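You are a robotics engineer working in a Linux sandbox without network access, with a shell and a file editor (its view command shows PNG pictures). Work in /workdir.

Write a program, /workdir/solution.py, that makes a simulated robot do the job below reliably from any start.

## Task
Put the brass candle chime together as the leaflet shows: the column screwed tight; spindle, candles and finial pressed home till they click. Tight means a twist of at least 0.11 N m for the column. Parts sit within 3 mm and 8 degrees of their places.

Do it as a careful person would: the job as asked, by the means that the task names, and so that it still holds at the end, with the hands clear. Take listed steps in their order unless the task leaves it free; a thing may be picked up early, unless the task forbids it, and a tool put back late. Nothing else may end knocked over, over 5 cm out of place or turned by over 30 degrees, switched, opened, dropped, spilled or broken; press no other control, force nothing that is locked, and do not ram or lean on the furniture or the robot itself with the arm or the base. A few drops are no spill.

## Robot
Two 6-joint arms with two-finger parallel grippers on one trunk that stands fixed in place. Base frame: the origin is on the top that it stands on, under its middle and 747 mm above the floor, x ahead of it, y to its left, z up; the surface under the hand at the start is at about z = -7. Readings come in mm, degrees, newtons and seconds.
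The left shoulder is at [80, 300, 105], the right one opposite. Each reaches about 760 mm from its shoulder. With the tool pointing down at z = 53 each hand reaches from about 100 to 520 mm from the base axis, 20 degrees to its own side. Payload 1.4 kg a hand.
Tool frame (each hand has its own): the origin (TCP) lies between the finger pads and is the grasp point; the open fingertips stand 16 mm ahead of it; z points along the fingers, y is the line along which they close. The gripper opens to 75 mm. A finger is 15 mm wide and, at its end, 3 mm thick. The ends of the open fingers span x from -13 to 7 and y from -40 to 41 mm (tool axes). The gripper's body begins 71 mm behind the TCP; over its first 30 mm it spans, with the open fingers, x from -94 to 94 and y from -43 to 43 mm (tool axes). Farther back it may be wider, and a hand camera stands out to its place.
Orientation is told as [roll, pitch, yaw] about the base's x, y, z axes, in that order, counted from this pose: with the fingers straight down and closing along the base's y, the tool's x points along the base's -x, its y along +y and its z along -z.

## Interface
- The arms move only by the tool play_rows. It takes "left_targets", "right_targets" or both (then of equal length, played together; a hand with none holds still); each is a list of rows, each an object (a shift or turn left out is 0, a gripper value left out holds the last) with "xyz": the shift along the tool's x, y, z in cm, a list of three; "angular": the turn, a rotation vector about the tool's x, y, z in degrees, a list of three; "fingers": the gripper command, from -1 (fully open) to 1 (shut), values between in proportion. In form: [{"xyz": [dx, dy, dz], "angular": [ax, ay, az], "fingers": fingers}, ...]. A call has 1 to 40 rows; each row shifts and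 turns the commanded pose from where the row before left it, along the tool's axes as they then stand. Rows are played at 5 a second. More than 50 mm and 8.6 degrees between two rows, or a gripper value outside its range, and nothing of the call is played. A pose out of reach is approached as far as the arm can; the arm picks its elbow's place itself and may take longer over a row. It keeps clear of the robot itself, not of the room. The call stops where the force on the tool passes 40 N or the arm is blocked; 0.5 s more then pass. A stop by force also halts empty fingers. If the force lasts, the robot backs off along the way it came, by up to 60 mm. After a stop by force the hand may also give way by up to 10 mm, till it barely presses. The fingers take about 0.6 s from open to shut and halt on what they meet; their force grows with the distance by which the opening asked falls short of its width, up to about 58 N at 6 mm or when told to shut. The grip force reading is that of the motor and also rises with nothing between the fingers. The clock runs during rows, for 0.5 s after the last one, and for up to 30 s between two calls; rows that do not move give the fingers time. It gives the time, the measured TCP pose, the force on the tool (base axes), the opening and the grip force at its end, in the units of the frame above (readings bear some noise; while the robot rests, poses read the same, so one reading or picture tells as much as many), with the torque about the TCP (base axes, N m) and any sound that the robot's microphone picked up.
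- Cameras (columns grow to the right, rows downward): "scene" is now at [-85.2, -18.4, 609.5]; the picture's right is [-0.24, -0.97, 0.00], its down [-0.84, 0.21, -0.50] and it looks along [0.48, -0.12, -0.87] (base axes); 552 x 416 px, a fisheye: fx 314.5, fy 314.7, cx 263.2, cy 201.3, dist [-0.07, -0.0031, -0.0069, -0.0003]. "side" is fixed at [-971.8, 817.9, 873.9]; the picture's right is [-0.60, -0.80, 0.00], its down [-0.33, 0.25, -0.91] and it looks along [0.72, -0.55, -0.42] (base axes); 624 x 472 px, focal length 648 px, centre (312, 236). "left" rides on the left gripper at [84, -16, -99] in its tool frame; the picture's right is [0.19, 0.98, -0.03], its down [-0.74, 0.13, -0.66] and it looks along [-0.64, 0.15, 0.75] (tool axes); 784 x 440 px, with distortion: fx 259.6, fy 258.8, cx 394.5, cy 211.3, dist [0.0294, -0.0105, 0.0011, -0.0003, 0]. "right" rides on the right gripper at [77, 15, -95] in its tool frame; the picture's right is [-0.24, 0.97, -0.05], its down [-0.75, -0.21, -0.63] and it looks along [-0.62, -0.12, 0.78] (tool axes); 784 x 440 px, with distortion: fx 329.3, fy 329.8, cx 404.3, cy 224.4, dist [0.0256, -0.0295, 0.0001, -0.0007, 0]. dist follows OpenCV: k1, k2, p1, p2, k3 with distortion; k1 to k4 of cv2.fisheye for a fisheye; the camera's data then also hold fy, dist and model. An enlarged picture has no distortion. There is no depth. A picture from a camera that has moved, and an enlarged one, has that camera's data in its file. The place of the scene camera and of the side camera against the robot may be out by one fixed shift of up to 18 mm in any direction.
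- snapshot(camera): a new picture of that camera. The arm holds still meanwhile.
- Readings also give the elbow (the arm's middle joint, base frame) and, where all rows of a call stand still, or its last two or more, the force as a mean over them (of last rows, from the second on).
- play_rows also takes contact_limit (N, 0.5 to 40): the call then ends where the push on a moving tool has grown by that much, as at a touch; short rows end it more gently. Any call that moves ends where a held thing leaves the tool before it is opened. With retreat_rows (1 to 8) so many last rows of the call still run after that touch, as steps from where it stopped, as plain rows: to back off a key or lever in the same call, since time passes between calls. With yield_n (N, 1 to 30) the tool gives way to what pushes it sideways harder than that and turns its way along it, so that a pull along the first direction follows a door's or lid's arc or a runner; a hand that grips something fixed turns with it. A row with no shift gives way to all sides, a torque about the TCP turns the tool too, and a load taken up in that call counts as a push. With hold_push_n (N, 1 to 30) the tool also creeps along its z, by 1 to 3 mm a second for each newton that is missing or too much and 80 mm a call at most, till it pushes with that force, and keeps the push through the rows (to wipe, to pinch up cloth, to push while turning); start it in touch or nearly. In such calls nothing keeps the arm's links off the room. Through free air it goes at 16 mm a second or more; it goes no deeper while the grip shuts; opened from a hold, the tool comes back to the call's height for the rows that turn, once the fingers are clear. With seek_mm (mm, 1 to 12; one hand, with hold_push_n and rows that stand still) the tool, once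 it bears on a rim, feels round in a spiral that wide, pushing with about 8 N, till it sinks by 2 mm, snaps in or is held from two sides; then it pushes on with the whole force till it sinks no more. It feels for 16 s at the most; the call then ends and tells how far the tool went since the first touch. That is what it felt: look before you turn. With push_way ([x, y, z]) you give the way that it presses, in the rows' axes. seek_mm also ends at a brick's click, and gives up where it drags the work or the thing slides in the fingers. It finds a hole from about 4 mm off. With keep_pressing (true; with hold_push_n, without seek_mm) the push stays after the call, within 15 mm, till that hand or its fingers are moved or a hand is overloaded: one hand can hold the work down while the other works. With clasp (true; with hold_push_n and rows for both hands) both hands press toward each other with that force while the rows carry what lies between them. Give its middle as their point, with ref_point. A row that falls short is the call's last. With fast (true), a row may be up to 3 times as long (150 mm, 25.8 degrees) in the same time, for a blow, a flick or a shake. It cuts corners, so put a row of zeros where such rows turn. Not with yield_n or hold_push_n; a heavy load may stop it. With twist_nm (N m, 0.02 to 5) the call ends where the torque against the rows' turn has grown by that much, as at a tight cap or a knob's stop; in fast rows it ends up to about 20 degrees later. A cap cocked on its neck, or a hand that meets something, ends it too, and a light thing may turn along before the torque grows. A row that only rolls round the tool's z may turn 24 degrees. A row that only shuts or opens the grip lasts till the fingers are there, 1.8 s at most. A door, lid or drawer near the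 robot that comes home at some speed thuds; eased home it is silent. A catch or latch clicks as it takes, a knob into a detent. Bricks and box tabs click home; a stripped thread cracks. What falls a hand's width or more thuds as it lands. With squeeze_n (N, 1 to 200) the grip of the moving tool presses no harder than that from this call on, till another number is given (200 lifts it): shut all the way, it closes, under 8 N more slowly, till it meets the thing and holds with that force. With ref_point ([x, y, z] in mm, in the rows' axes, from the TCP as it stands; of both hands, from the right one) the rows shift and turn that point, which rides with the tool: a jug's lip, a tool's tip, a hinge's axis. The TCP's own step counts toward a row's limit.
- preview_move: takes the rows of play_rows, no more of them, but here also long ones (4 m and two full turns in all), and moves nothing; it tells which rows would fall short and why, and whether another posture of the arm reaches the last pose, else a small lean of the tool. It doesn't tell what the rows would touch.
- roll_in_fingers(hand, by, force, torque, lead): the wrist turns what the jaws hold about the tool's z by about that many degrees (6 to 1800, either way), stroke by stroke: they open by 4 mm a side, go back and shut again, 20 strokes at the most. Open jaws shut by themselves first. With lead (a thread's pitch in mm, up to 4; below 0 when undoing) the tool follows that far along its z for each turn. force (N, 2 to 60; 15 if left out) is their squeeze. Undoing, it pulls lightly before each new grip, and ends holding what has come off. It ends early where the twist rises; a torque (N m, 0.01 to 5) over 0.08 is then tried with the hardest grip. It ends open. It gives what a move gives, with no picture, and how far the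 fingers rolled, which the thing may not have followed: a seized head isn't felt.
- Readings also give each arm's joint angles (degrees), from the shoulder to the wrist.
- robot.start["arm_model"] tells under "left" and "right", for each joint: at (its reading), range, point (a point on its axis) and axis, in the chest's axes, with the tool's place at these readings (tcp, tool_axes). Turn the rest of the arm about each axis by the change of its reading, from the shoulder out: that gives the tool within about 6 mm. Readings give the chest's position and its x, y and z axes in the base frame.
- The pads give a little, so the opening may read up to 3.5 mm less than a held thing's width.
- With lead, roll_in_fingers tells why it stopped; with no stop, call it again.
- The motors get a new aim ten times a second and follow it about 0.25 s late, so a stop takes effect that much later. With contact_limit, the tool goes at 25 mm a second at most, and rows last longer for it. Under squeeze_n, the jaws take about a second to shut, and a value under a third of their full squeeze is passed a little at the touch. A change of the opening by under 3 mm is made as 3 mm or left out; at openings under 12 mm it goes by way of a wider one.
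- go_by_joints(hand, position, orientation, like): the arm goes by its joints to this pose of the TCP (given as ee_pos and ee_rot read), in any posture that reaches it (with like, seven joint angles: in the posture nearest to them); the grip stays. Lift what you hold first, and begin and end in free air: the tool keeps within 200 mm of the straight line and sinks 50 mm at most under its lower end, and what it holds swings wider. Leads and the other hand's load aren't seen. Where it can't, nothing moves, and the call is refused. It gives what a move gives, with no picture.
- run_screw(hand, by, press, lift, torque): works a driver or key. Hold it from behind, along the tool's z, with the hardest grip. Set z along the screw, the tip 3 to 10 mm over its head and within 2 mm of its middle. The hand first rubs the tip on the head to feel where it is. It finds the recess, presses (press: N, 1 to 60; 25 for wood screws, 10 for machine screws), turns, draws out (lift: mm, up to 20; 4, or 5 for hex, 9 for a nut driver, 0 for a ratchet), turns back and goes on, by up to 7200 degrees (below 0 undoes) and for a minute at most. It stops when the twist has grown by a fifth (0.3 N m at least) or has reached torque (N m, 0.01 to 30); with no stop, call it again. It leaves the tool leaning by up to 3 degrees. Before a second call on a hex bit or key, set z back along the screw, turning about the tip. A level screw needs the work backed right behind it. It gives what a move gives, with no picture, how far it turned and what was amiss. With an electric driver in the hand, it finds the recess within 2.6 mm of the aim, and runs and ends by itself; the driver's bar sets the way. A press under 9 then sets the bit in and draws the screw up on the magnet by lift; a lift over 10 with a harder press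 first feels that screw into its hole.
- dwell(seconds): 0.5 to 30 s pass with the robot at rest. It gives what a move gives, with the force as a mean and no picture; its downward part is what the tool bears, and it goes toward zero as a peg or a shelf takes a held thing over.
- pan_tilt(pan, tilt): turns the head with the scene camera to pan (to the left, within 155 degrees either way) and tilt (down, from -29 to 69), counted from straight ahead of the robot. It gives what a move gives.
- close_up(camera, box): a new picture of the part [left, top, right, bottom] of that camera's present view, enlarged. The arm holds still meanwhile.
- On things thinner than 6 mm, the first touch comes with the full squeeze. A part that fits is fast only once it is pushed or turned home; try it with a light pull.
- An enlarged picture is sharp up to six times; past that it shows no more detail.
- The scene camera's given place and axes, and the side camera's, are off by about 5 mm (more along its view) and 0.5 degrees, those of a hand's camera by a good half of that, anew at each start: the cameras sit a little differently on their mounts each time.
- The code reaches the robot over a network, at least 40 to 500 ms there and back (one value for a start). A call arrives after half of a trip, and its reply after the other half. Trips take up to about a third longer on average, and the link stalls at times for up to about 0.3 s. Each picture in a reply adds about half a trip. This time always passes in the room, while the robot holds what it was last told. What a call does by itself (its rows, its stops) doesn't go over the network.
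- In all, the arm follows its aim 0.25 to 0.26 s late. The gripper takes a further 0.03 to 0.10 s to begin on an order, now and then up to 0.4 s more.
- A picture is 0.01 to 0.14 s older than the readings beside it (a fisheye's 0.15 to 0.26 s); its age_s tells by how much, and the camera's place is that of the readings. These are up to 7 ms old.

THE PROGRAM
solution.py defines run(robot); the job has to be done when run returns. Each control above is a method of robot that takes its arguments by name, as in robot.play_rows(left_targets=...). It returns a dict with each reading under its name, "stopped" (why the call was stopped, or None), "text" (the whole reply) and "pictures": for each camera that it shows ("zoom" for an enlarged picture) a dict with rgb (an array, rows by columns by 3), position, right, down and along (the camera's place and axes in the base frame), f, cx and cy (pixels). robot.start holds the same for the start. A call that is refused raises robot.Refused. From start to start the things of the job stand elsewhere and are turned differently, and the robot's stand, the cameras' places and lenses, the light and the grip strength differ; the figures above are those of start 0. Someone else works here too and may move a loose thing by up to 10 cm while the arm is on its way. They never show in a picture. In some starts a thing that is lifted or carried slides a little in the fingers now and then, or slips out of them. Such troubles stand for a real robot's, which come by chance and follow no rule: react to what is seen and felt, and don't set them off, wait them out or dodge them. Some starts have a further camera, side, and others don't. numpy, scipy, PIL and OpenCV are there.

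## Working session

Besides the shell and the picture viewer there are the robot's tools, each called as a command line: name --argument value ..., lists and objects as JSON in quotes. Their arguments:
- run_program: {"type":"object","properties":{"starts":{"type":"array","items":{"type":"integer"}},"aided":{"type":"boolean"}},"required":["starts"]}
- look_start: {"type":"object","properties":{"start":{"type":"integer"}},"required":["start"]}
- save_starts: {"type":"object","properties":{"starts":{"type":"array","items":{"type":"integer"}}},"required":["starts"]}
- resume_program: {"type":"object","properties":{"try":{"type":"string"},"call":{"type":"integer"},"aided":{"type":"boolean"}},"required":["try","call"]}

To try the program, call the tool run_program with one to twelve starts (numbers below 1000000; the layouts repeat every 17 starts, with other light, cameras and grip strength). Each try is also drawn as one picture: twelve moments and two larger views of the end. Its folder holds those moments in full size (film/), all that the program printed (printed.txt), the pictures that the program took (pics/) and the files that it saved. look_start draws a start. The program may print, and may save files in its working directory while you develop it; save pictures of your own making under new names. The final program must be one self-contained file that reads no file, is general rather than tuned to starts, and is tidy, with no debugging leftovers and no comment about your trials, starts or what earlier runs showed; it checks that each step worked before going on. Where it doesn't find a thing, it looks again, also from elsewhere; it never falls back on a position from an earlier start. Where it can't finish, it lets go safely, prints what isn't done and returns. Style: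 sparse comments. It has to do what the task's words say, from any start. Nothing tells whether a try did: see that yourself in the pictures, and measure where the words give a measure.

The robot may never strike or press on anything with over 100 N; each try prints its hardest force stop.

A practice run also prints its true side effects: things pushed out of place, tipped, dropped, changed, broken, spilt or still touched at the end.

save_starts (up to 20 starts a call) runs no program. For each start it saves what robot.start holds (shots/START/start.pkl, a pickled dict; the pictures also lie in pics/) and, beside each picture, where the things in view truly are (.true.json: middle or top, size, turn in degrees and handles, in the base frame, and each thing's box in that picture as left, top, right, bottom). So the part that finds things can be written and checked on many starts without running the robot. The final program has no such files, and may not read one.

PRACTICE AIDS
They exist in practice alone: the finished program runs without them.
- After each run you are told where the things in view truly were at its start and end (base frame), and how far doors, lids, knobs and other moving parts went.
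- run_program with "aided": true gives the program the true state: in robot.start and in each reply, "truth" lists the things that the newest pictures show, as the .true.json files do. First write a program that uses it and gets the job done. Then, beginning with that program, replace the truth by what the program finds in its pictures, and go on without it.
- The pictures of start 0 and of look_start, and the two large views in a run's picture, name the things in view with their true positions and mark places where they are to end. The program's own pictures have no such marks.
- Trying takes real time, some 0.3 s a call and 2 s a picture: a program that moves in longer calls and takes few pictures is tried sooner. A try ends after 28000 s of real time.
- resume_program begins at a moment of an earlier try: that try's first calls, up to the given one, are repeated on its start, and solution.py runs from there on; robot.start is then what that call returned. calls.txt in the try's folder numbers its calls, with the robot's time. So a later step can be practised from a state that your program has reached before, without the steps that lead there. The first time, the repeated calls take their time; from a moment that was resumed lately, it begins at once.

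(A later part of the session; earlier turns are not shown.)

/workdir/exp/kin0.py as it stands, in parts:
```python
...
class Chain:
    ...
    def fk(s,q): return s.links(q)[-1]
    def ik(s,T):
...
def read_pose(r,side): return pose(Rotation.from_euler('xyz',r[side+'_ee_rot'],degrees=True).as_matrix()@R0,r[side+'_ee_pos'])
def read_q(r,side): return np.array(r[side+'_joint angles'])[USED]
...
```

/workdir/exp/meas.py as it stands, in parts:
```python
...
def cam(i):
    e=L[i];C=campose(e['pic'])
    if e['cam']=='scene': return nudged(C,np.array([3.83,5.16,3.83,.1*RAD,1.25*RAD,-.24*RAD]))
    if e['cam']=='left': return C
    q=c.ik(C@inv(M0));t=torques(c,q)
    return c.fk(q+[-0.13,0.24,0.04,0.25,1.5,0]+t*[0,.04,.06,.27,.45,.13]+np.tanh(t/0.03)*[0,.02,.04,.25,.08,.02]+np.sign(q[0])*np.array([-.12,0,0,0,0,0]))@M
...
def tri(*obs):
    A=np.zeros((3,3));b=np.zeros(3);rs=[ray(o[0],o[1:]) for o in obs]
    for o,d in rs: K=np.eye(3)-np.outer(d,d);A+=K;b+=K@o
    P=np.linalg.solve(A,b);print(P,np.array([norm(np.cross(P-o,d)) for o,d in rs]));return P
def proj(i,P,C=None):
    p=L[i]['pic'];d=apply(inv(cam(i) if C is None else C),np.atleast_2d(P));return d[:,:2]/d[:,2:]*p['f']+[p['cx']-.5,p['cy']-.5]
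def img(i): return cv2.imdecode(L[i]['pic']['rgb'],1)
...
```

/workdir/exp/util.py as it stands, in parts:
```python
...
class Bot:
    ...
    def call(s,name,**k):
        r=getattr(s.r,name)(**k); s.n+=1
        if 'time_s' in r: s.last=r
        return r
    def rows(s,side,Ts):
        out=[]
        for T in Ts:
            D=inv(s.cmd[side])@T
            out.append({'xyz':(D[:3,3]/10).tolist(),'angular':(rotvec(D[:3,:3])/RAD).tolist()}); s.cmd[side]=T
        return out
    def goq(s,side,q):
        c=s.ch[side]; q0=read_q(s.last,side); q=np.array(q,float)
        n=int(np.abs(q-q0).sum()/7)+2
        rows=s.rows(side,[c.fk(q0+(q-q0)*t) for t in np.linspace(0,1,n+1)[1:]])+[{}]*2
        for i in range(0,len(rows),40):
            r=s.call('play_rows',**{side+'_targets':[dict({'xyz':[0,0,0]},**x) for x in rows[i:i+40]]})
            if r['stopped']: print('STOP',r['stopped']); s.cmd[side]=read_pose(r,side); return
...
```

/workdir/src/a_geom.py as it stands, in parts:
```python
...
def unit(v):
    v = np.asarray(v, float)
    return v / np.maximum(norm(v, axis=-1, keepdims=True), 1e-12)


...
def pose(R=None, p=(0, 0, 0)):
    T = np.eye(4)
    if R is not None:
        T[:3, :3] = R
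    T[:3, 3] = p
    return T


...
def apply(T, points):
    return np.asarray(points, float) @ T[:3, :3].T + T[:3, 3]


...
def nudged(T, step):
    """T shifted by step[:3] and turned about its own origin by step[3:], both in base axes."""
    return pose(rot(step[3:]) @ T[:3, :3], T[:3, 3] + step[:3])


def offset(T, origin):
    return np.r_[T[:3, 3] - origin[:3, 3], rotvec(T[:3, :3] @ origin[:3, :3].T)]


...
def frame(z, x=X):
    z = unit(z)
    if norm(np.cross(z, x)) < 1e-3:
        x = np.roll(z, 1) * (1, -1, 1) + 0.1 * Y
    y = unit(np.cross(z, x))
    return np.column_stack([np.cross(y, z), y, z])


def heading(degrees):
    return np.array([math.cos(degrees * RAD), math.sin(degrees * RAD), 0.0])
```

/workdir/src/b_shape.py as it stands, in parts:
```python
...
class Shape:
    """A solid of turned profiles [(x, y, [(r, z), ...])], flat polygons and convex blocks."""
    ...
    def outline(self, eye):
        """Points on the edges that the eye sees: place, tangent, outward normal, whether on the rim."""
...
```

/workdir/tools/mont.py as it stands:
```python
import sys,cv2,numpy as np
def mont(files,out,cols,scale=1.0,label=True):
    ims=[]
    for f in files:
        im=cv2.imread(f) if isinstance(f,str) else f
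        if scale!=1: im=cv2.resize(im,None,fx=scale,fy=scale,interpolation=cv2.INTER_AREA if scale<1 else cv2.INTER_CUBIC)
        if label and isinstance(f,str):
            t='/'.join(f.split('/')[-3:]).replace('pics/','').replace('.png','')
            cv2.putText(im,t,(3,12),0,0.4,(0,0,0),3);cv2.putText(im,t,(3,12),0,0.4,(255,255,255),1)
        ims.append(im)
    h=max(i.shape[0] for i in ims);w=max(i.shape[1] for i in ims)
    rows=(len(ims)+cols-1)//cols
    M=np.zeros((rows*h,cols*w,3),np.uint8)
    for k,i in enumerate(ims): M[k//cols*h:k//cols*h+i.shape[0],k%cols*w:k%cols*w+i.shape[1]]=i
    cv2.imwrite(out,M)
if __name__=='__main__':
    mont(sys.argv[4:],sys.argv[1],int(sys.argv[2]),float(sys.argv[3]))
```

```bash
cd /workdir; cat > exp/fitshape.py <<'E'
from meas import *
from scipy.spatial import cKDTree
from scipy.optimize import least_squares
def column(p): return Shape([(0,0,[(0,0),(p['R'],0),(p['R'],p['z1']),(p['r1'],p['z1']),(p['r2'],p['z2']),(p['r3'],p['z3']),(p['r4'],p['z4']),(p['r5'],p['z5']),(p['R2'],p['z5']),(p['R2'],p['z6']),(p['r6'],p['z6']),(p['r6'],85),(p['b'],85),(p['b'],80)])],step=1)
def finial(p): return Shape([(0,0,[(p['b'],3),(p['b'],0),(p['R'],0),(p['R'],p['z1']),(p['r1'],p['z1']),(p['r2'],p['z2']),(p['r3'],p['z3']),(p['r4'],p['z4']),(p['r5'],p['z5']),(p['r6'],36),(0,36)])],step=0.6)
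def spindle(p): return Shape([(0,0,[(0,0),(p['H'],0),(p['H'],p['zh']),(2,p['zh']),(2,p['z1']),(p['R'],p['z1']),(p['R'],p['z2']),(p['r'],p['z2']),(p['r'],p['z3']),(p['t'],114),(0,114)])],step=1)
def base(p):
    l=[(0,0,[(0,0),(82,0),(82,p['z1']),(p['r1'],p['z2']),(0,p['z2'])]),(0,0,[(4,p['z2']),(p['sr'],p['z2']),(p['sr'],p['sz']),(p['st'],p['sz2']),(0,p['sz2'])])]
    for s in(1,-1): l.append((s*p['P'],0,[(9,p['z2']),(p['pr0'],p['z2']),(p['pr'],p['pz']),(p['pr'],p['pz2']),(p['pin'],p['pz2']),(p['pin'],p['pz3']),(p['pt'],p['pz4']),(0,p['pz4'])]))
    for a in(45,135,225,315): l.append((*(p['C']*heading(a))[:2],[(p['pan']-1,p['z2']),(p['pan'],p['cz']),(p['cr'],p['cz']),(p['cr'],p['cz2']),(p['ci'],p['cz2']),(p['ci'],10)]))
    return Shape(l,step=1)
def carousel(p): return Shape([(0,0,[(0,p['z1']-1),(36,p['z1']-1),(36,p['z1']),(p['r'],p['z1']),(p['r'],80),(p['b'],80),(p['b'],70)])],step=1)
def fan(p):
    pl=[]
    o=[(p['x0'],p['w0']),(p['x1'],p['w1']),(p['x2'],p['w2'])];o=[(x,-w,0) for x,w in o]+[(x,w,0) for x,w in o[::-1]]
    for k in range(8): pl.append(np.array(o)@(rot(UP*k*45*RAD)@rot(X*p['a']*RAD)).T+p['z']*UP)
    return Shape([(0,0,[(0,0),(p['r'],0),(p['r'],24),(p['b'],24),(p['b'],20)])],pl,step=1)
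def bell(p): return Shape([(0,0,[(0,0),(p['R'],0),(p['r1'],4),(p['r2'],10),(p['r3'],15),(p['r'],p['z']),(p['r'],30),(p['b'],30),(p['b'],25)])],step=0.7)
def candle(p): return Shape([(0,0,[(0,0),(p['H'],0),(p['H'],p['zh']),(6,p['zh']),(6,p['z1']),(p['r'],p['z2']),(0.6,p['z2']),(0.6,85),(0,85)])],step=1)
def grads(i):
    im=cv2.GaussianBlur(img(i).astype(np.float32),(0,0),0.8);return cv2.Sobel(im,-1,1,0)/8,cv2.Sobel(im,-1,0,1)/8
def cont(sh,T,i,C):
    P,t,n,rim=sh.outline(apply(inv(T),C[:3,3]));u=proj(i,apply(T,P),C);d=unit(proj(i,apply(T,P+0.1*t),C)-u);return u,d[:,::-1]*(1,-1)
def find(G,u,n,R):
    s=np.arange(-R-1,R+1.01,0.5);m=(u[:,None]+s[None,:,None]*n[:,None]).astype(np.float32)
    gx,gy=[cv2.remap(g,m,None,cv2.INTER_CUBIC) for g in G];nx,ny=n.T[:,:,None,None]
    a=norm(gx*nx+gy*ny,axis=2);b=norm(gx*ny-gy*nx,axis=2)
    pk=(a[:,1:-1]>=a[:,2:])&(a[:,1:-1]>a[:,:-2])&(a[:,1:-1]>2.5*b[:,1:-1])&(a[:,1:-1]>3)
    sc=pk*np.sqrt(a[:,1:-1])*np.exp(-(s[1:-1]/R)**2);k=sc.argmax(1)+1;r=np.arange(len(u));ok=sc.max(1)>0
    d=s[k]+0.25*(a[r,k+1]-a[r,k-1])/(2*a[r,k]-a[r,k+1]-a[r,k-1]+1e-9)
    return (u+d[:,None]*n)[ok],n[ok]
def fit(fn,p,T,pics,Rs=(10,7,5,4,3,2.5,2,2),cs=1,Cs=None,sig=1.0):
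    keys=list(p);Cs=Cs or [cam(i) for i in pics];G=[grads(i) for i in pics];x=np.zeros(6+6*len(pics)+len(keys));m=6+6*len(pics);cache={}
    def st(x):
        k=x[m:].tobytes()
        if k not in cache: cache[k]=fn({k:p[k]+d for k,d in zip(keys,x[m:])})
        return cache[k],nudged(T,x[:6]*[1,1,1,.02,.02,.02]),[nudged(C,x[6+6*j:12+6*j]*cs*np.array([.7,.7,.7,.003,.003,.003])) for j,C in enumerate(Cs)]
    for it,R in enumerate(Rs):
        sh,TT,CC=st(x);E=[find(g,*cont(sh,TT,i,C),R) for g,i,C in zip(G,pics,CC)]
        def res(x):
            sh,TT,CC=st(x);out=[]
            for (e,en),i,C in zip(E,pics,CC):
                u,n=cont(sh,TT,i,C);f=lambda n:np.column_stack([n[:,0]**2-n[:,1]**2,2*n[:,0]*n[:,1]])*8
                k=cKDTree(np.hstack([u,f(n)])).query(np.hstack([e,f(en)]))[1];out.append(((e-u[k])*n[k]).sum(1)*np.sign((en*n[k]).sum(1)))
            return np.concatenate(out)
        r=res(x);J=np.column_stack([np.clip((res(x+1e-4*d)-r)/1e-4,-40,40) for d in np.eye(len(x))]);w=1/(1+(r/(R/4))**2)/4
        pr=np.r_[np.full(6,1e-2),np.ones(m-6),np.full(len(keys),(1e4 if it<2 else 1)/sig**2)]
        x=x-np.linalg.solve(J.T@(J*w[:,None])+np.diag(pr),J.T@(w*r)+pr*x)
    sh,TT,CC=st(x);print(fn.__name__,{k:round(float(p[k]+d),2) for k,d in zip(keys,x[m:])},TT[:3,3],TT[:3,2],np.median(abs(r)) if Rs else '')
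    ims=[]
    for i,C in zip(pics,CC):
        im=img(i);u,n=cont(sh,TT,i,C)
        for a in u: cv2.circle(im,tuple((a*16).astype(int)),10,(255,0,255),-1,16,4)
        ims.append(im)
    return ims,TT,CC
def at(top,axis,h,yaw=0): a=unit(axis);return pose(frame(a,heading(yaw)),np.array(top)-h*a)
if __name__=='__main__':
    ims=[]
    ims+=fit(column,dict(R=12.5,z1=14,r1=11,r2=6,z2=24,r3=8,z3=35,r4=5.5,z4=45,r5=10,z5=53,R2=12.5,z6=68,r6=8,b=2.4),at([338.66,-135.65,.82],[-1,-.02,.02],85),[11,13,15])[0]
    ims+=fit(finial,dict(b=2.3,R=7.5,z1=12,r1=5,r2=9,z2=17,r3=9.5,z3=22,r4=6,z4=26,r5=2.5,z5=29,r6=.7),at([355.99,-240.17,7.5],[12.3,-33.4,3.5],36),[17,19,21],Rs=(14,10,7,6,5,4,3,3))[0]
    ims+=fit(spindle,dict(H=10,zh=16,z1=18,R=7,z2=32,r=2,z3=110,t=1),at([384,-243.75,107.7],[.015,0,1],114),[23,25,27])[0]
    ims+=fit(base,dict(z1=5,r1=79,z2=8,sr=3,sz=24,st=2,sz2=26,P=54,pr0=7,pr=4,pz=18,pz2=85,pin=2,pz3=97,pt=1,pz4=100,C=62,pan=15,cz=10,cr=9.5,cz2=26,ci=6.4),at([310.5,-25.4,88],UP,100,81.4),[2,3,5,8,9])[0][::3]
    mont(ims,'v/a.png',3,0.7)
E
time python3 exp/fitshape.py
```

```text
column {'R': 11.95, 'z1': 15.13, 'r1': 11.25, 'r2': 5.95, 'z2': 23.94, 'r3': 7.75, 'z3': 34.82, 'r4': 5.87, 'z4': 45.07, 'r5': 10.04, 'z5': 52.0, 'R2': 12.27, 'z6': 67.17, 'r6': 7.45, 'b': 2.61} [ 424.04 -134.91   -2.17] [-1.   -0.01  0.03] 0.4028286204436433
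finial {'b': 2.8, 'R': 7.91, 'z1': 11.85, 'r1': 4.96, 'r2': 9.38, 'z2': 16.98, 'r3': 9.33, 'z3': 22.73, 'r4': 6.37, 'z4': 25.78, 'r5': 2.93, 'z5': 28.97, 'r6': 0.96} [ 343.71 -206.5     3.42] [ 0.35 -0.93  0.1 ] 0.5433113450951392
spindle {'H': 10.87, 'zh': 15.65, 'z1': 17.73, 'R': 6.89, 'z2': 31.6, 'r': 2.46, 'z3': 110.26, 't': 1.1} [ 380.82 -244.6    -4.21] [0.02 0.   1.  ] 0.16708798772518713
base {'z1': 6.13, 'r1': 79.16, 'z2': 8.36, 'sr': 2.97, 'sz': 23.61, 'st': 2.0, 'sz2': 25.14, 'P': 54.11, 'pr0': 7.1, 'pr': 3.93, 'pz': 18.48, 'pz2': 83.99, 'pin': 1.93, 'pz3': 96.49, 'pt': 0.37, 'pz4': 99.65, 'C': 62.28, 'pan': 15.97, 'cz': 10.95, 'cr': 9.39, 'cz2': 26.22, 'ci': 6.18} [309.58 -25.62 -10.54] [0.02 0.   1.  ] 0.3109569073110163
real	0m7.674s
user	0m10.516s
sys	0m0.188s
```

View /workdir/v/a.png

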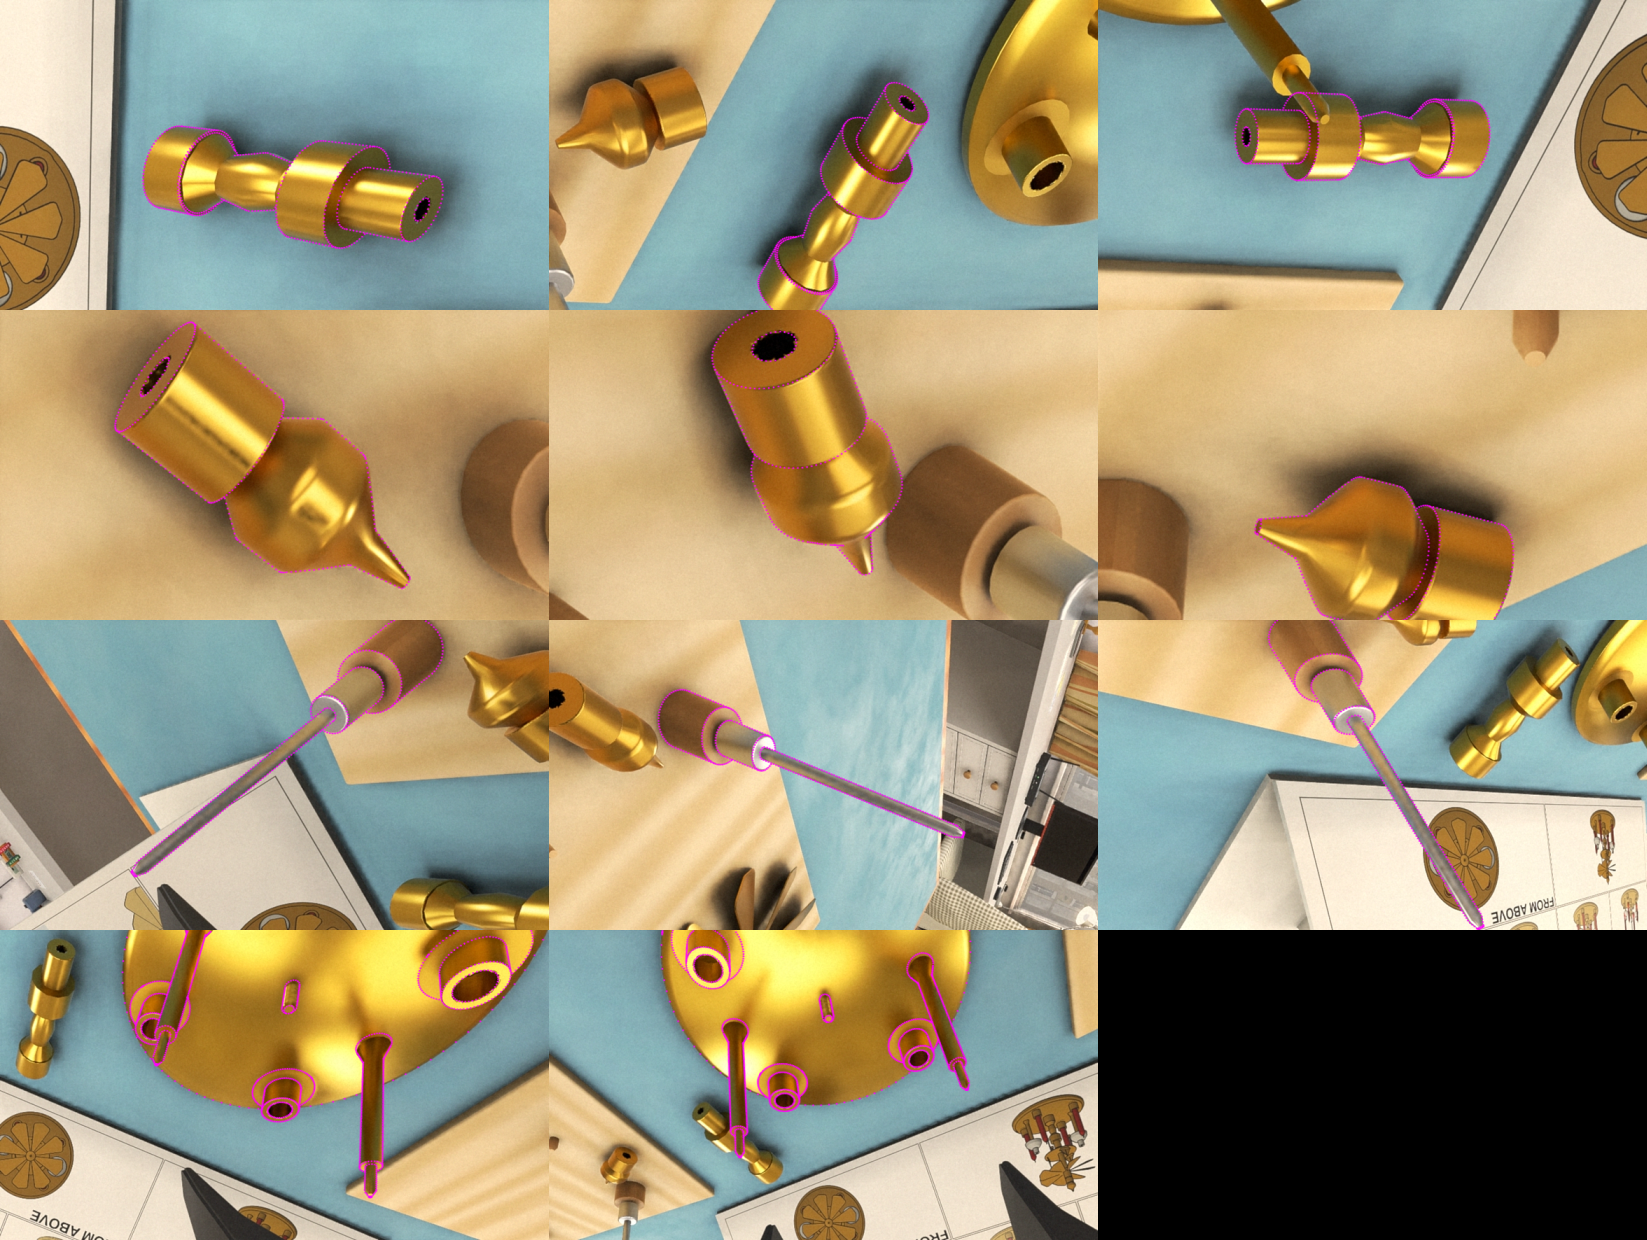

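```bash
cd /workdir; cat > exp/fs2.py <<'E'
from fitshape import *
def m(i,x,y,s=0.6,w=470,h=266): return (i,(x%w)/s,(y%h)/s)
ims=[]
a,T,CC=fit(carousel,dict(z1=42,r=6.5,b=3),at([226.9,-384.63,78.09],[.02,0,1],80),[35,37,39],Rs=(20,15,15,15,10,7,5,3,2),sig=3);ims+=a
pickle.dump((T,CC),open('exp/car.pkl','wb'))
import meas
old=meas.cam; meas.cam=lambda i:inv(T)@CC[[35,37,39].index(i)] if i in(35,37,39) else inv(T)@old(i)
print('masts');tri(m(37,745,356),m(35,186,345));tri(m(37,745,356),m(39,1189,517));tri(m(37,745,356),m(35,325,410));tri(m(37,745,356),m(35,173,507));tri(m(37,745,356),m(39,1268,411));
print('ball');tri(m(37,588,328),m(31,482,102));tri(m(39,1230,296),m(31,482,102))
meas.cam=old
best=None
G=[grads(i) for i in (29,31,33)]
p=dict(x0=7,w0=2,x1=56,w1=19,x2=65,w2=8,a=30,z=10,r=7.5,b=2.8)
for s in(1,-1):
  p['a']=30*s;sh=fan(p)
  for yaw in range(0,45,2):
    T=at([334.57,-384.69,20.21],[.02,0,1],24,yaw);sc=sum(len(find(g,*cont(sh,T,i,cam(i)),5)[0]) for g,i in zip(G,(29,31,33)))
    if best is None or sc>best[0]:best=(sc,dict(p),T)
ims+=fit(fan,best[1],best[2],[29,31,33],Rs=(15,15,15,12,10,7,5,3,2),sig=3)[0]
P=tri(m(66,296,695),m(68,582,759),m(70,1184,689))
ims+=fit(bell,dict(R=18,r1=17.5,r2=15,r3=10.5,r=6,z=17,b=2.4),at(P,[0,0,1],30),[66,68,70],Rs=(40,30,20,15,10,7,5,3,2),cs=6)[0]
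n=lambda i,x,y:m(i,x,y,1,784,443)
P=tri(n(72,602,335),n(74,1257,389),n(76,236,881))
ims+=fit(candle,dict(H=14,zh=16,z1=72,z2=80,r=2),at(P,[0,0,1],85),[72,74,76],Rs=(40,30,20,15,10,7,5,3,2),cs=6)[0]
mont(ims,'v/a.png',3,0.7)
E
time PYTHONPATH=exp python3 exp/fs2.py
```

```text
Traceback (most recent call last):
  File "/workdir/exp/fs2.py", line 1, in <module>
    from fitshape import *
  File "/workdir/exp/fitshape.py", line 1, in <module>
    from meas import *
  File "/workdir/exp/meas.py", line 2, in <module>
    from util import *
  File "/workdir/exp/util.py", line 2, in <module>
    from kin0 import *
  File "/workdir/exp/kin0.py", line 2, in <module>
    from a_geom import *
  File "/workdir/src/a_geom.py", line 5, in <module>
    import cv2
ModuleNotFoundError: No module named 'cv2'

real	0m0.028s
user	0m0.022s
sys	0m0.005s
```

View /workdir/v/a.png

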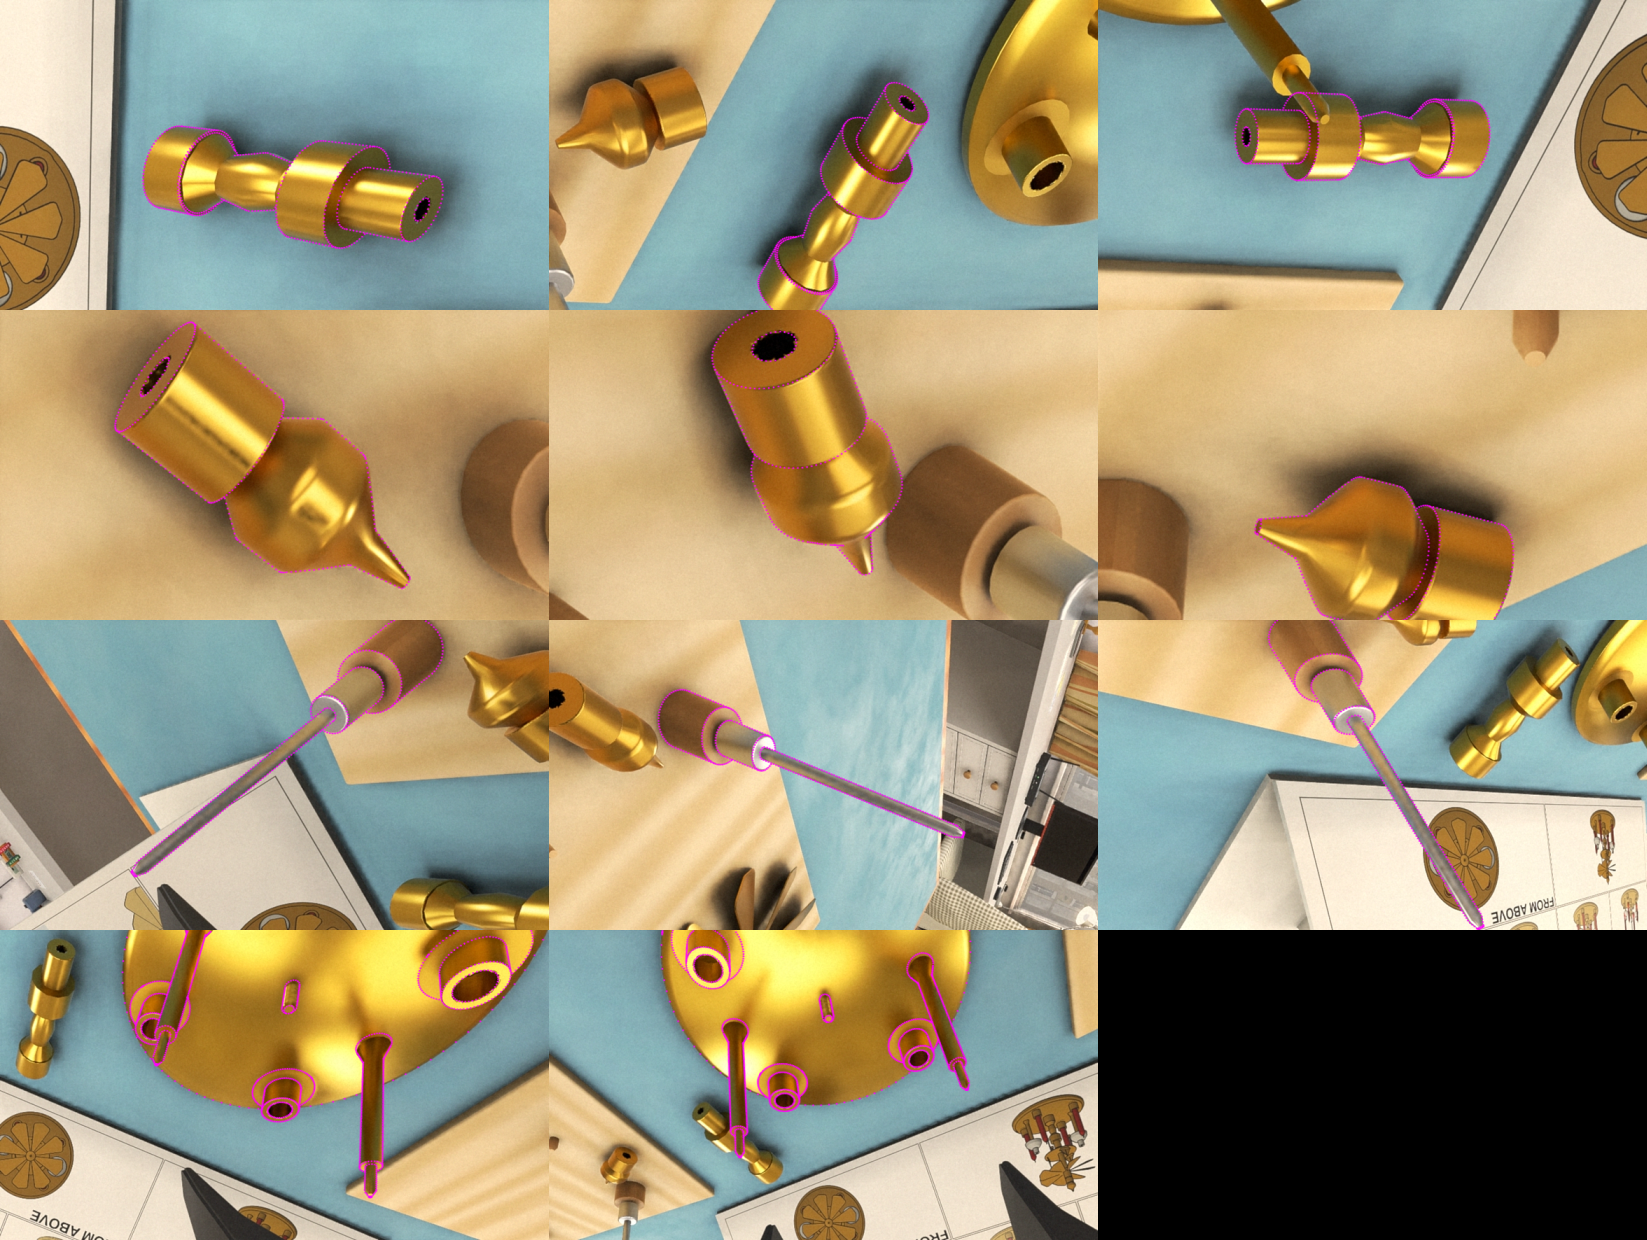

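```bash
cd /workdir; rm v/a.png; time python3 exp/fs2.py
```

```text
carousel {'z1': 37.07, 'r': 6.01, 'b': 3.11} [ 226.24 -384.6    -3.87] [0.02 0.   1.  ] 0.3587113989856177
masts
[-13.14 -16.24  85.16] [21.95 21.95]
[-7.51 -8.4  71.21] [22.88 22.88]
[-27.95  -7.82  60.33] [0.03 0.03]
[ 8.74 34.81  2.95] [17.36 17.36]
[-2.27 17.05 26.6 ] [14.11 14.11]
ball
[  9.34 -21.33 -22.66] [7.69 7.69]
[  0.56  -5.48 -23.72] [23.08 23.08]
fan {'x0': 6.96, 'w0': 2.14, 'x1': 60.14, 'w1': 18.21, 'x2': 65.77, 'w2': 1.54, 'a': 19.43, 'z': 7.74, 'r': 7.93, 'b': 2.82} [ 334.66 -384.31   -4.18] [0.02 0.   1.  ] 0.2925981788104091
[415.03 353.1   19.94] [ 1.74 11.06  9.69]
bell {'R': 16.67, 'r1': 17.17, 'r2': 14.88, 'r3': 9.3, 'r': 5.83, 'z': 16.42, 'b': 2.29} [411.87 351.36 -13.85] [-0.03 -0.05  1.  ] 0.799979303423511
[311.76 141.31  87.6 ] [1.06 9.8  9.52]
candle {'H': 12.47, 'zh': 16.03, 'z1': 72.37, 'z2': 79.0, 'r': 2.17} [308.54 131.58   3.38] [ 0.06 -0.04  1.  ] 0.5294735413490976
real	0m5.727s
user	0m6.753s
sys	0m0.100s
```

View /workdir/v/a.png

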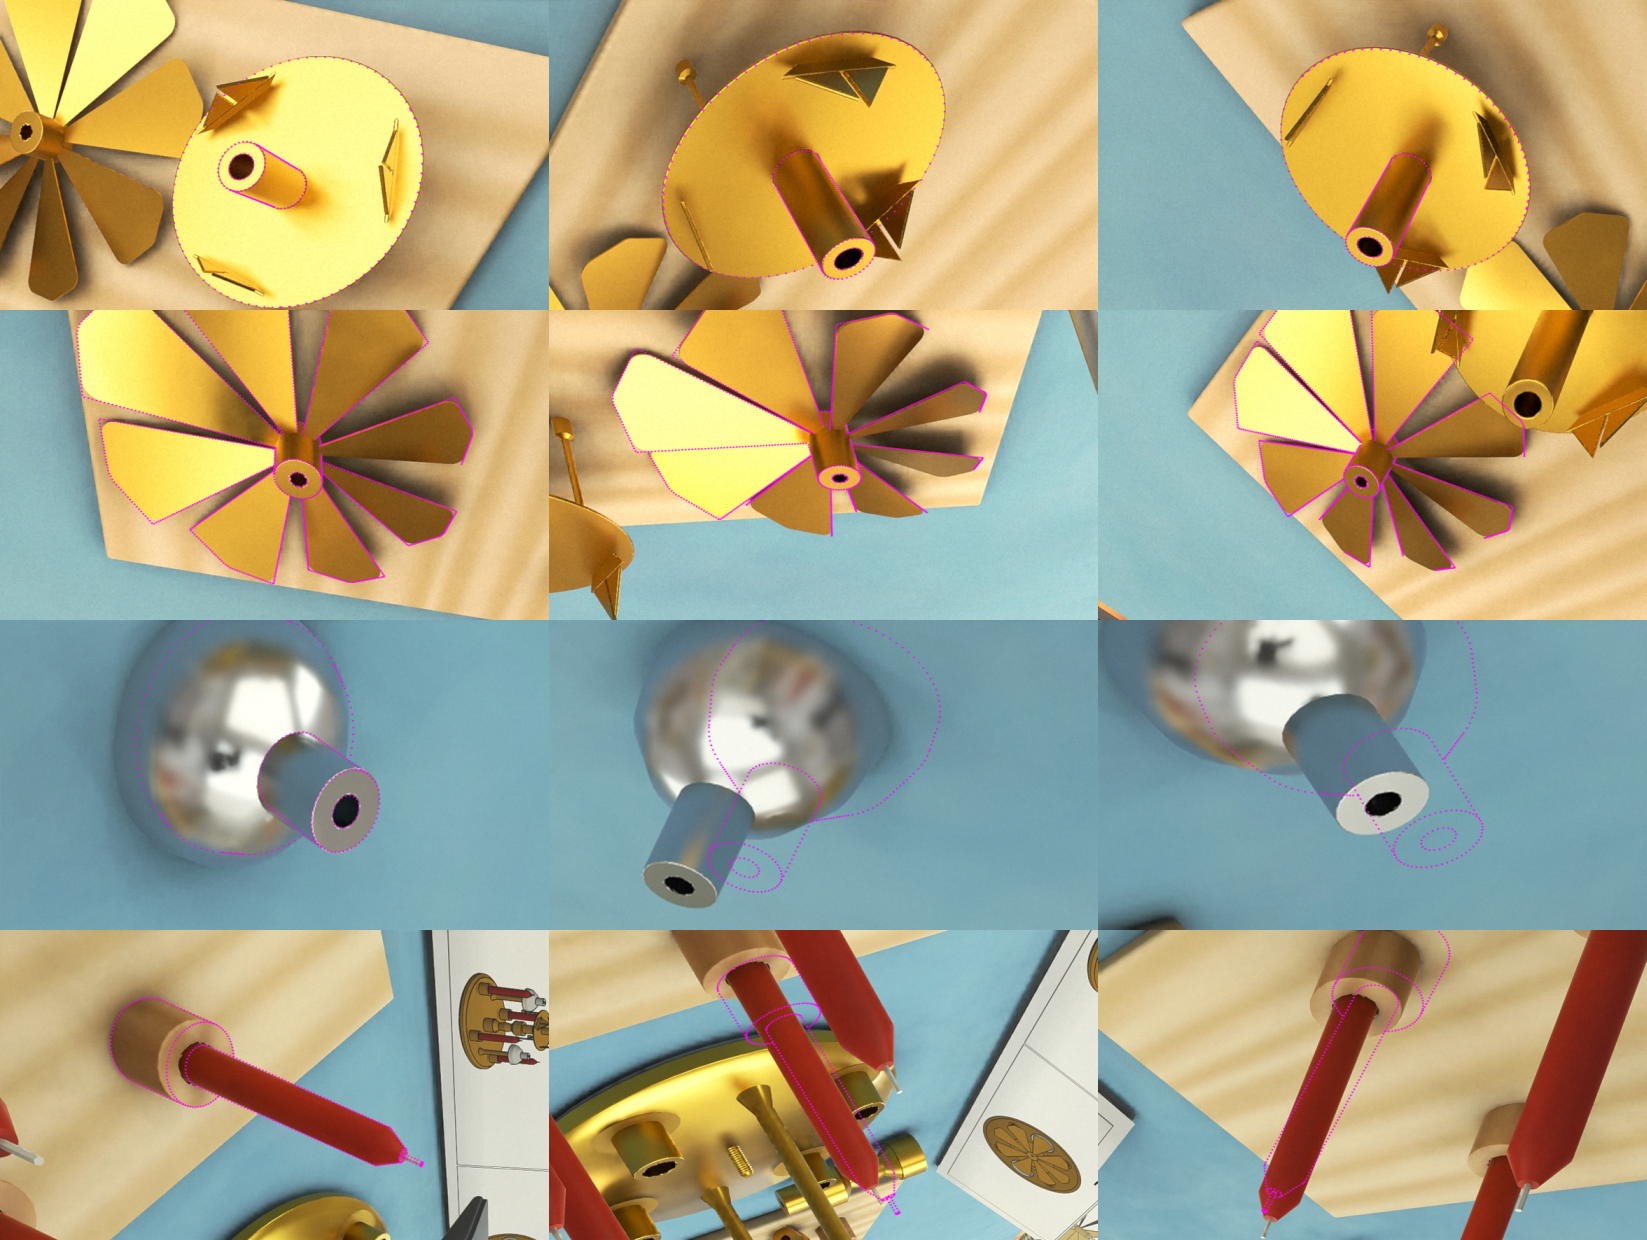

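```bash
cd /workdir; cat > solution.py <<'E'
import sys; sys.path.insert(0,'/workdir/exp')
from util import *
def run(robot):
    b=Bot(robot); rng=np.random.default_rng(0); out=[]
    Q0={'right':np.array([5,0,105,55,90,0.]),'left':np.array([-10,30,70,40,70,40.])}
    for s in Q0: b.goq(s,[0,-15,90,80,90,0]); b.goq(s,Q0[s])
    def play(tag,dqs):
        k={s+'_targets':b.rows(s,[b.ch[s].fk(Q0[s]+d) for d in dqs]) for s in Q0}
        r=b.call('play_rows',**k); out.append((tag,dqs[-1],{s:(read_pose(r,s),read_q(r,s),b.cmd[s],r[s+'_contact_force']) for s in Q0}))
    d=np.zeros(6)
    for sg in (1,-1,1):
        for i in range(10): d=d+sg*0.15; play('step',[d,d])
    for tag in ('plain','dither','dither2','same','sameslow'):
        for i in range(12):
            d=rng.uniform(-0.5,0.5,6); w=np.array([1,1,-1,1,1,1.]); v=np.array([1,1,1,-1,1,1.])
            if tag=='plain': p=[d,d]
            if tag=='dither': p=[d+w*a*(-1)**k for k,a in enumerate(np.linspace(1.0,0,11))]
            if tag=='dither2': p=[d+w*a*(-1)**k for k,a in enumerate(np.linspace(0.6,0,11)) for _ in (0,1)]
            if tag=='same': p=[d-v*a for a in (1.5,1.5,1,.5,0,0)]
            if tag=='sameslow': p=[d-v*a for a in [1.5]+list(np.linspace(1.5,0,12))+[0]]
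            play(tag,p)
    pickle.dump((Q0,out),open('out.pkl','wb'))
E
cat > exp/fr.py <<'E'
from util import *
np.set_printoptions(precision=2,suppress=True,linewidth=200)
for n,run in enumerate(sys.argv[1:]):
    Q0,out=pickle.load(open(run+'/out.pkl','rb')); st=pickle.load(open('shots/2/start.pkl','rb'))
    for s in Q0:
        c=Chain(st,s); print(run,s)
        if n==0:
            E=np.array([c.ik(o[2][s][0])-Q0[s]-o[1] for o in out if o[0]=='step']);print((E.T*100).round().astype(int))
        for tag in ('plain','dither','dither2','same','sameslow'):
            E=np.array([offset(o[2][s][0],o[2][s][2])[:3] for o in out if o[0]==tag]);J=np.array([c.ik(o[2][s][0])-Q0[s]-o[1] for o in out if o[0]==tag]);print(' ',tag,E.mean(0),E.std(0),J.mean(0) if 'same' in tag else '')
E
```

```text
(no output)
```

run_program --starts '[2,12]'

```text
start 2: the program ran to its end; ended at 230 s after 94 calls; force stops 0; side effects: none; picture: runs/007_start2/film.png
truly, at the start (base frame, mm): chime base middle [313.0, -23.0, 42.0], turned 82.0 degrees; boat carousel middle [232.0, -382.0, 40.0], turned 168.0 degrees; fan wheel middle [341.0, -381.0, 12.0], turned -70.0 degrees; bell middle [132.0, 189.0, 7.0], turned -130.0 degrees; bell middle [410.0, 352.0, 7.0], turned -18.0 degrees; column middle [385.0, -132.0, 4.0], turned 1.0 degrees; spindle middle [386.0, -241.0, 57.0], turned -95.0 degrees; finial middle [354.0, -220.0, 9.0], turned -170.0 degrees; chime candle middle [228.0, 205.0, 42.0], turned 101.0 degrees; chime candle middle [297.0, 237.0, 42.0], turned -116.0 degrees; chime candle middle [238.0, 139.0, 42.0], turned 1.0 degrees; chime candle middle [308.0, 148.0, 42.0], turned 31.0 degrees; brass parts board middle [304.0, -314.0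, 4.0], turned -95.0 degrees; candle board middle [302.0, 193.0, 4.0], turned -83.0 degrees; leaflet middle [557.0, -7.0, 125.0], turned -89.0 degrees; yellow napkin middle [274.0, 610.0, 8.0], its own corners [[158.0, 653.0, -4.0], [195.0, 567.0, -8.0], [333.0, 515.0, -5.0], [305.0, 669.0, -4.0]], 33% lying open
truly, at the end (base frame, mm): chime base middle [313.0, -23.0, 42.0], turned 82.0 degrees; boat carousel middle [232.0, -382.0, 40.0], turned 168.0 degrees; fan wheel middle [341.0, -381.0, 12.0], turned -70.0 degrees; bell middle [132.0, 189.0, 7.0], turned -130.0 degrees; bell middle [410.0, 352.0, 7.0], turned -18.0 degrees; column middle [385.0, -132.0, 4.0], turned 1.0 degrees; spindle middle [386.0, -241.0, 57.0], turned -95.0 degrees; finial middle [354.0, -220.0, 9.0], turned -170.0 degrees; chime candle middle [228.0, 205.0, 42.0], turned 101.0 degrees; chime candle middle [297.0, 237.0, 42.0], turned -116.0 degrees; chime candle middle [238.0, 139.0, 42.0], turned 1.0 degrees; chime candle middle [308.0, 148.0, 42.0], turned 31.0 degrees; brass parts board middle [304.0, -314.0, 4.0], turned -95.0 degrees; leaflet middle [557.0, -7.0, 125.0], turned -89.0 degrees; candle board middle [302.0, 193.0, 4.0], turned -83.0 degrees

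start 12: the program ran to its end; ended at 211 s after 94 calls; force stops 0; side effects: none; picture: runs/007_start12/film.png
truly, at the start (base frame, mm): chime base middle [397.0, -108.0, 44.0], turned -95.0 degrees; boat carousel middle [125.0, -452.0, 20.0], turned -79.0 degrees; fan wheel middle [393.0, -435.0, 14.0], turned -136.0 degrees; bell middle [385.0, 307.0, 9.0], turned -25.0 degrees; bell middle [470.0, 37.0, 9.0], turned -35.0 degrees; column middle [213.0, -170.0, 6.0], turned 22.0 degrees; spindle middle [421.0, -292.0, 59.0], turned -93.0 degrees; finial middle [175.0, -267.0, 3.0], turned -94.0 degrees; chime candle middle [282.0, 211.0, 44.0], turned 43.0 degrees; chime candle middle [342.0, 211.0, 44.0], turned 19.0 degrees; chime candle middle [244.0, 142.0, 44.0], turned -115.0 degrees; chime candle middle [298.0, 105.0, 44.0], turned -31.0 degrees; brass parts board middle [342.0, -368.0, 6.0], turned -93.0 degrees; candle board middle [334.0, 146.0, 6.0], turned -108.0 degrees; yellow napkin middle [344.0, 546.0, 9.0], its own corners [[229.0, 593.0, -2.0], [264.0, 505.0, -6.0], [400.0, 449.0, -3.0], [377.0, 603.0, -2.0]], 33% lying open; leaflet middle [616.0, -100.0, 126.0], turned -92.0 degrees
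truly, at the end (base frame, mm): chime base middle [397.0, -108.0, 44.0], turned -95.0 degrees; boat carousel middle [125.0, -452.0, 20.0], turned -79.0 degrees; fan wheel middle [393.0, -435.0, 14.0], turned -136.0 degrees; bell middle [385.0, 307.0, 9.0], turned -25.0 degrees; bell middle [470.0, 37.0, 9.0], turned -35.0 degrees; column middle [213.0, -170.0, 6.0], turned 22.0 degrees; spindle middle [421.0, -292.0, 59.0], turned -93.0 degrees; finial middle [175.0, -267.0, 3.0], turned -94.0 degrees; chime candle middle [282.0, 211.0, 44.0], turned 43.0 degrees; chime candle middle [342.0, 211.0, 44.0], turned 19.0 degrees; chime candle middle [244.0, 142.0, 44.0], turned -115.0 degrees; chime candle middle [298.0, 105.0, 44.0], turned -31.0 degrees; brass parts board middle [342.0, -368.0, 6.0], turned -93.0 degrees; leaflet middle [616.0, -100.0, 126.0], turned -92.0 degrees; candle board middle [334.0, 146.0, 6.0], turned -108.0 degrees; yellow napkin middle [344.0, 546.0, 9.0], its own corners [[229.0, 593.0, -2.0], [264.0, 505.0, -6.0], [400.0, 449.0, -3.0], [377.0, 603.0, -2.0]], 33% lying open
```

```bash
cd /workdir; python3 exp/fr.py runs/007*
```

```text
runs/007_start12 right
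[[ -9  -3 -14 -18 -15 -12 -21 -18   4 -11  -3  -5   5   7  26   0  23  23  18  22 -15 -25 -20 -17 -14 -12 -16 -21 -10  -5]
 [-12 -12  16  -1 -14 -23  -7 -10 -11  -8  14  20  41  41  62  44  26  39  41  30  12  15   1   0 -15  -8 -22 -17  -9 -13]
 [-35 -48 -47 -11 -24 -29 -23 -32 -10 -19 -12  -3 -14 -17 -19  -4 -12   6   5  13  12   4  10  -3  -8 -17 -37 -14 -34 -12]
 [ 22  10  17  -7   3  -7   6  -6  -2 -11  15  15  40  18  33  21  22  26  29  27  -9 -10 -27 -16 -31 -14 -24 -38 -10  -2]
 [ -6   2 -25 -40 -33 -23 -40 -43 -26 -32 -29 -13   1   4  20  20  30  33  26  41  -5 -22 -24 -10  -9 -20 -25 -41 -24 -28]
 [ 10   5 -16 -30 -37  -7 -24 -32  -2 -16  -8  10  20  22  41  35  29  39  16  30  13  -6 -12 -29 -27   3 -11 -25   4  -1]]
  plain [-0.11  0.84 -0.89] [1.09 0.6  1.53] 
  dither [ 0.26  0.75 -0.2 ] [0.48 0.4  0.4 ] 
  dither2 [ 0.99  0.9  -1.08] [0.33 0.36 0.44] 
  same [0.78 1.1  0.93] [0.31 0.56 0.82] [ 0.09 -0.01 -0.16 -0.04 -0.18  0.02]
  sameslow [ 1.25 -0.43  2.64] [0.32 0.97 0.92] [-0.23  0.11 -0.69  0.42 -0.33 -0.36]
runs/007_start12 left
[[  7   5  -2   7  -4 -16 -30  -7 -17 -27 -12  -8   5   3  10  12   4  16  18  14   8  -3   0   4   3  -7 -18  -6 -15 -25]
 [ -5 -23  -1 -13 -18  -4  -8 -22 -33 -34  -9   7   6  15  31  35  37  57  40  39  35  13  -3 -13 -32  -8 -20 -31 -36 -47]
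 [-41 -29 -42   0   0 -25  51  17  27   3  -5  16  23  15  -8 -17  -6 -25   9  15  -6  10  -3  11   3 -32  -3  33  19  28]
 [ 50   1  29 -25 -25   4 -39 -23 -27   7  35  17 -15 -12  22  13 -20  31  11   1   0 -24  -6 -20 -26  17  -1 -38 -33 -53]
 [ 12  -7 -13  12   1 -19  -7  -2 -13 -34 -19  -9   4  14   7  16   3  24  41  19   2 -15 -18   7  -3 -20   8  -9 -21 -28]
 [-37 -11 -24  -1 -15 -32 -18 -31 -45 -51 -36 -25  -4   8  -5  -4   5  16  27  12   3 -15 -31 -10 -19 -34 -18 -28 -30  -1]]
  plain [ 0.36 -1.98 -2.87] [0.88 1.28 3.55] 
  dither [-0.07 -0.09 -0.93] [0.42 0.46 1.54] 
  dither2 [ 0.44 -0.37 -2.25] [0.52 0.28 0.92] 
  same [-0.05  0.28  1.46] [0.44 0.49 1.08] [-0.09 -0.29  0.33 -0.42 -0.23 -0.12]
  sameslow [ 1.35 -1.55 -0.26] [0.61 1.9  0.89] [ 0.14  0.01  0.28 -0.66 -0.15  0.18]
runs/007_start2 right
  plain [-0.26  0.12 -0.13] [0.83 0.53 1.72] 
  dither [ 0.41  0.46 -0.57] [0.44 0.38 0.54] 
  dither2 [ 1.31  0.8  -1.35] [0.53 0.37 0.46] 
  same [1.44 1.11 1.29] [0.42 0.53 0.39] [ 0.1   0.11 -0.37  0.02 -0.18 -0.1 ]
  sameslow [ 1.72 -0.73  2.7 ] [0.26 1.05 0.95] [-0.23  0.07 -0.64  0.26 -0.23 -0.35]
runs/007_start2 left
  plain [-0.02 -0.47 -2.94] [0.82 1.06 3.28] 
  dither [ 0.44  0.06 -0.65] [0.53 0.54 1.34] 
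  dither2 [ 0.44  0.34 -2.39] [0.47 0.39 0.8 ] 
  same [-0.31  1.32  1.42] [0.37 0.45 1.06] [-0.23 -0.37  0.5  -0.54 -0.34 -0.17]
  sameslow [ 1.31 -0.54 -0.32] [0.66 1.55 1.07] [-0.02  0.01  0.34 -0.75 -0.33  0.14]
```

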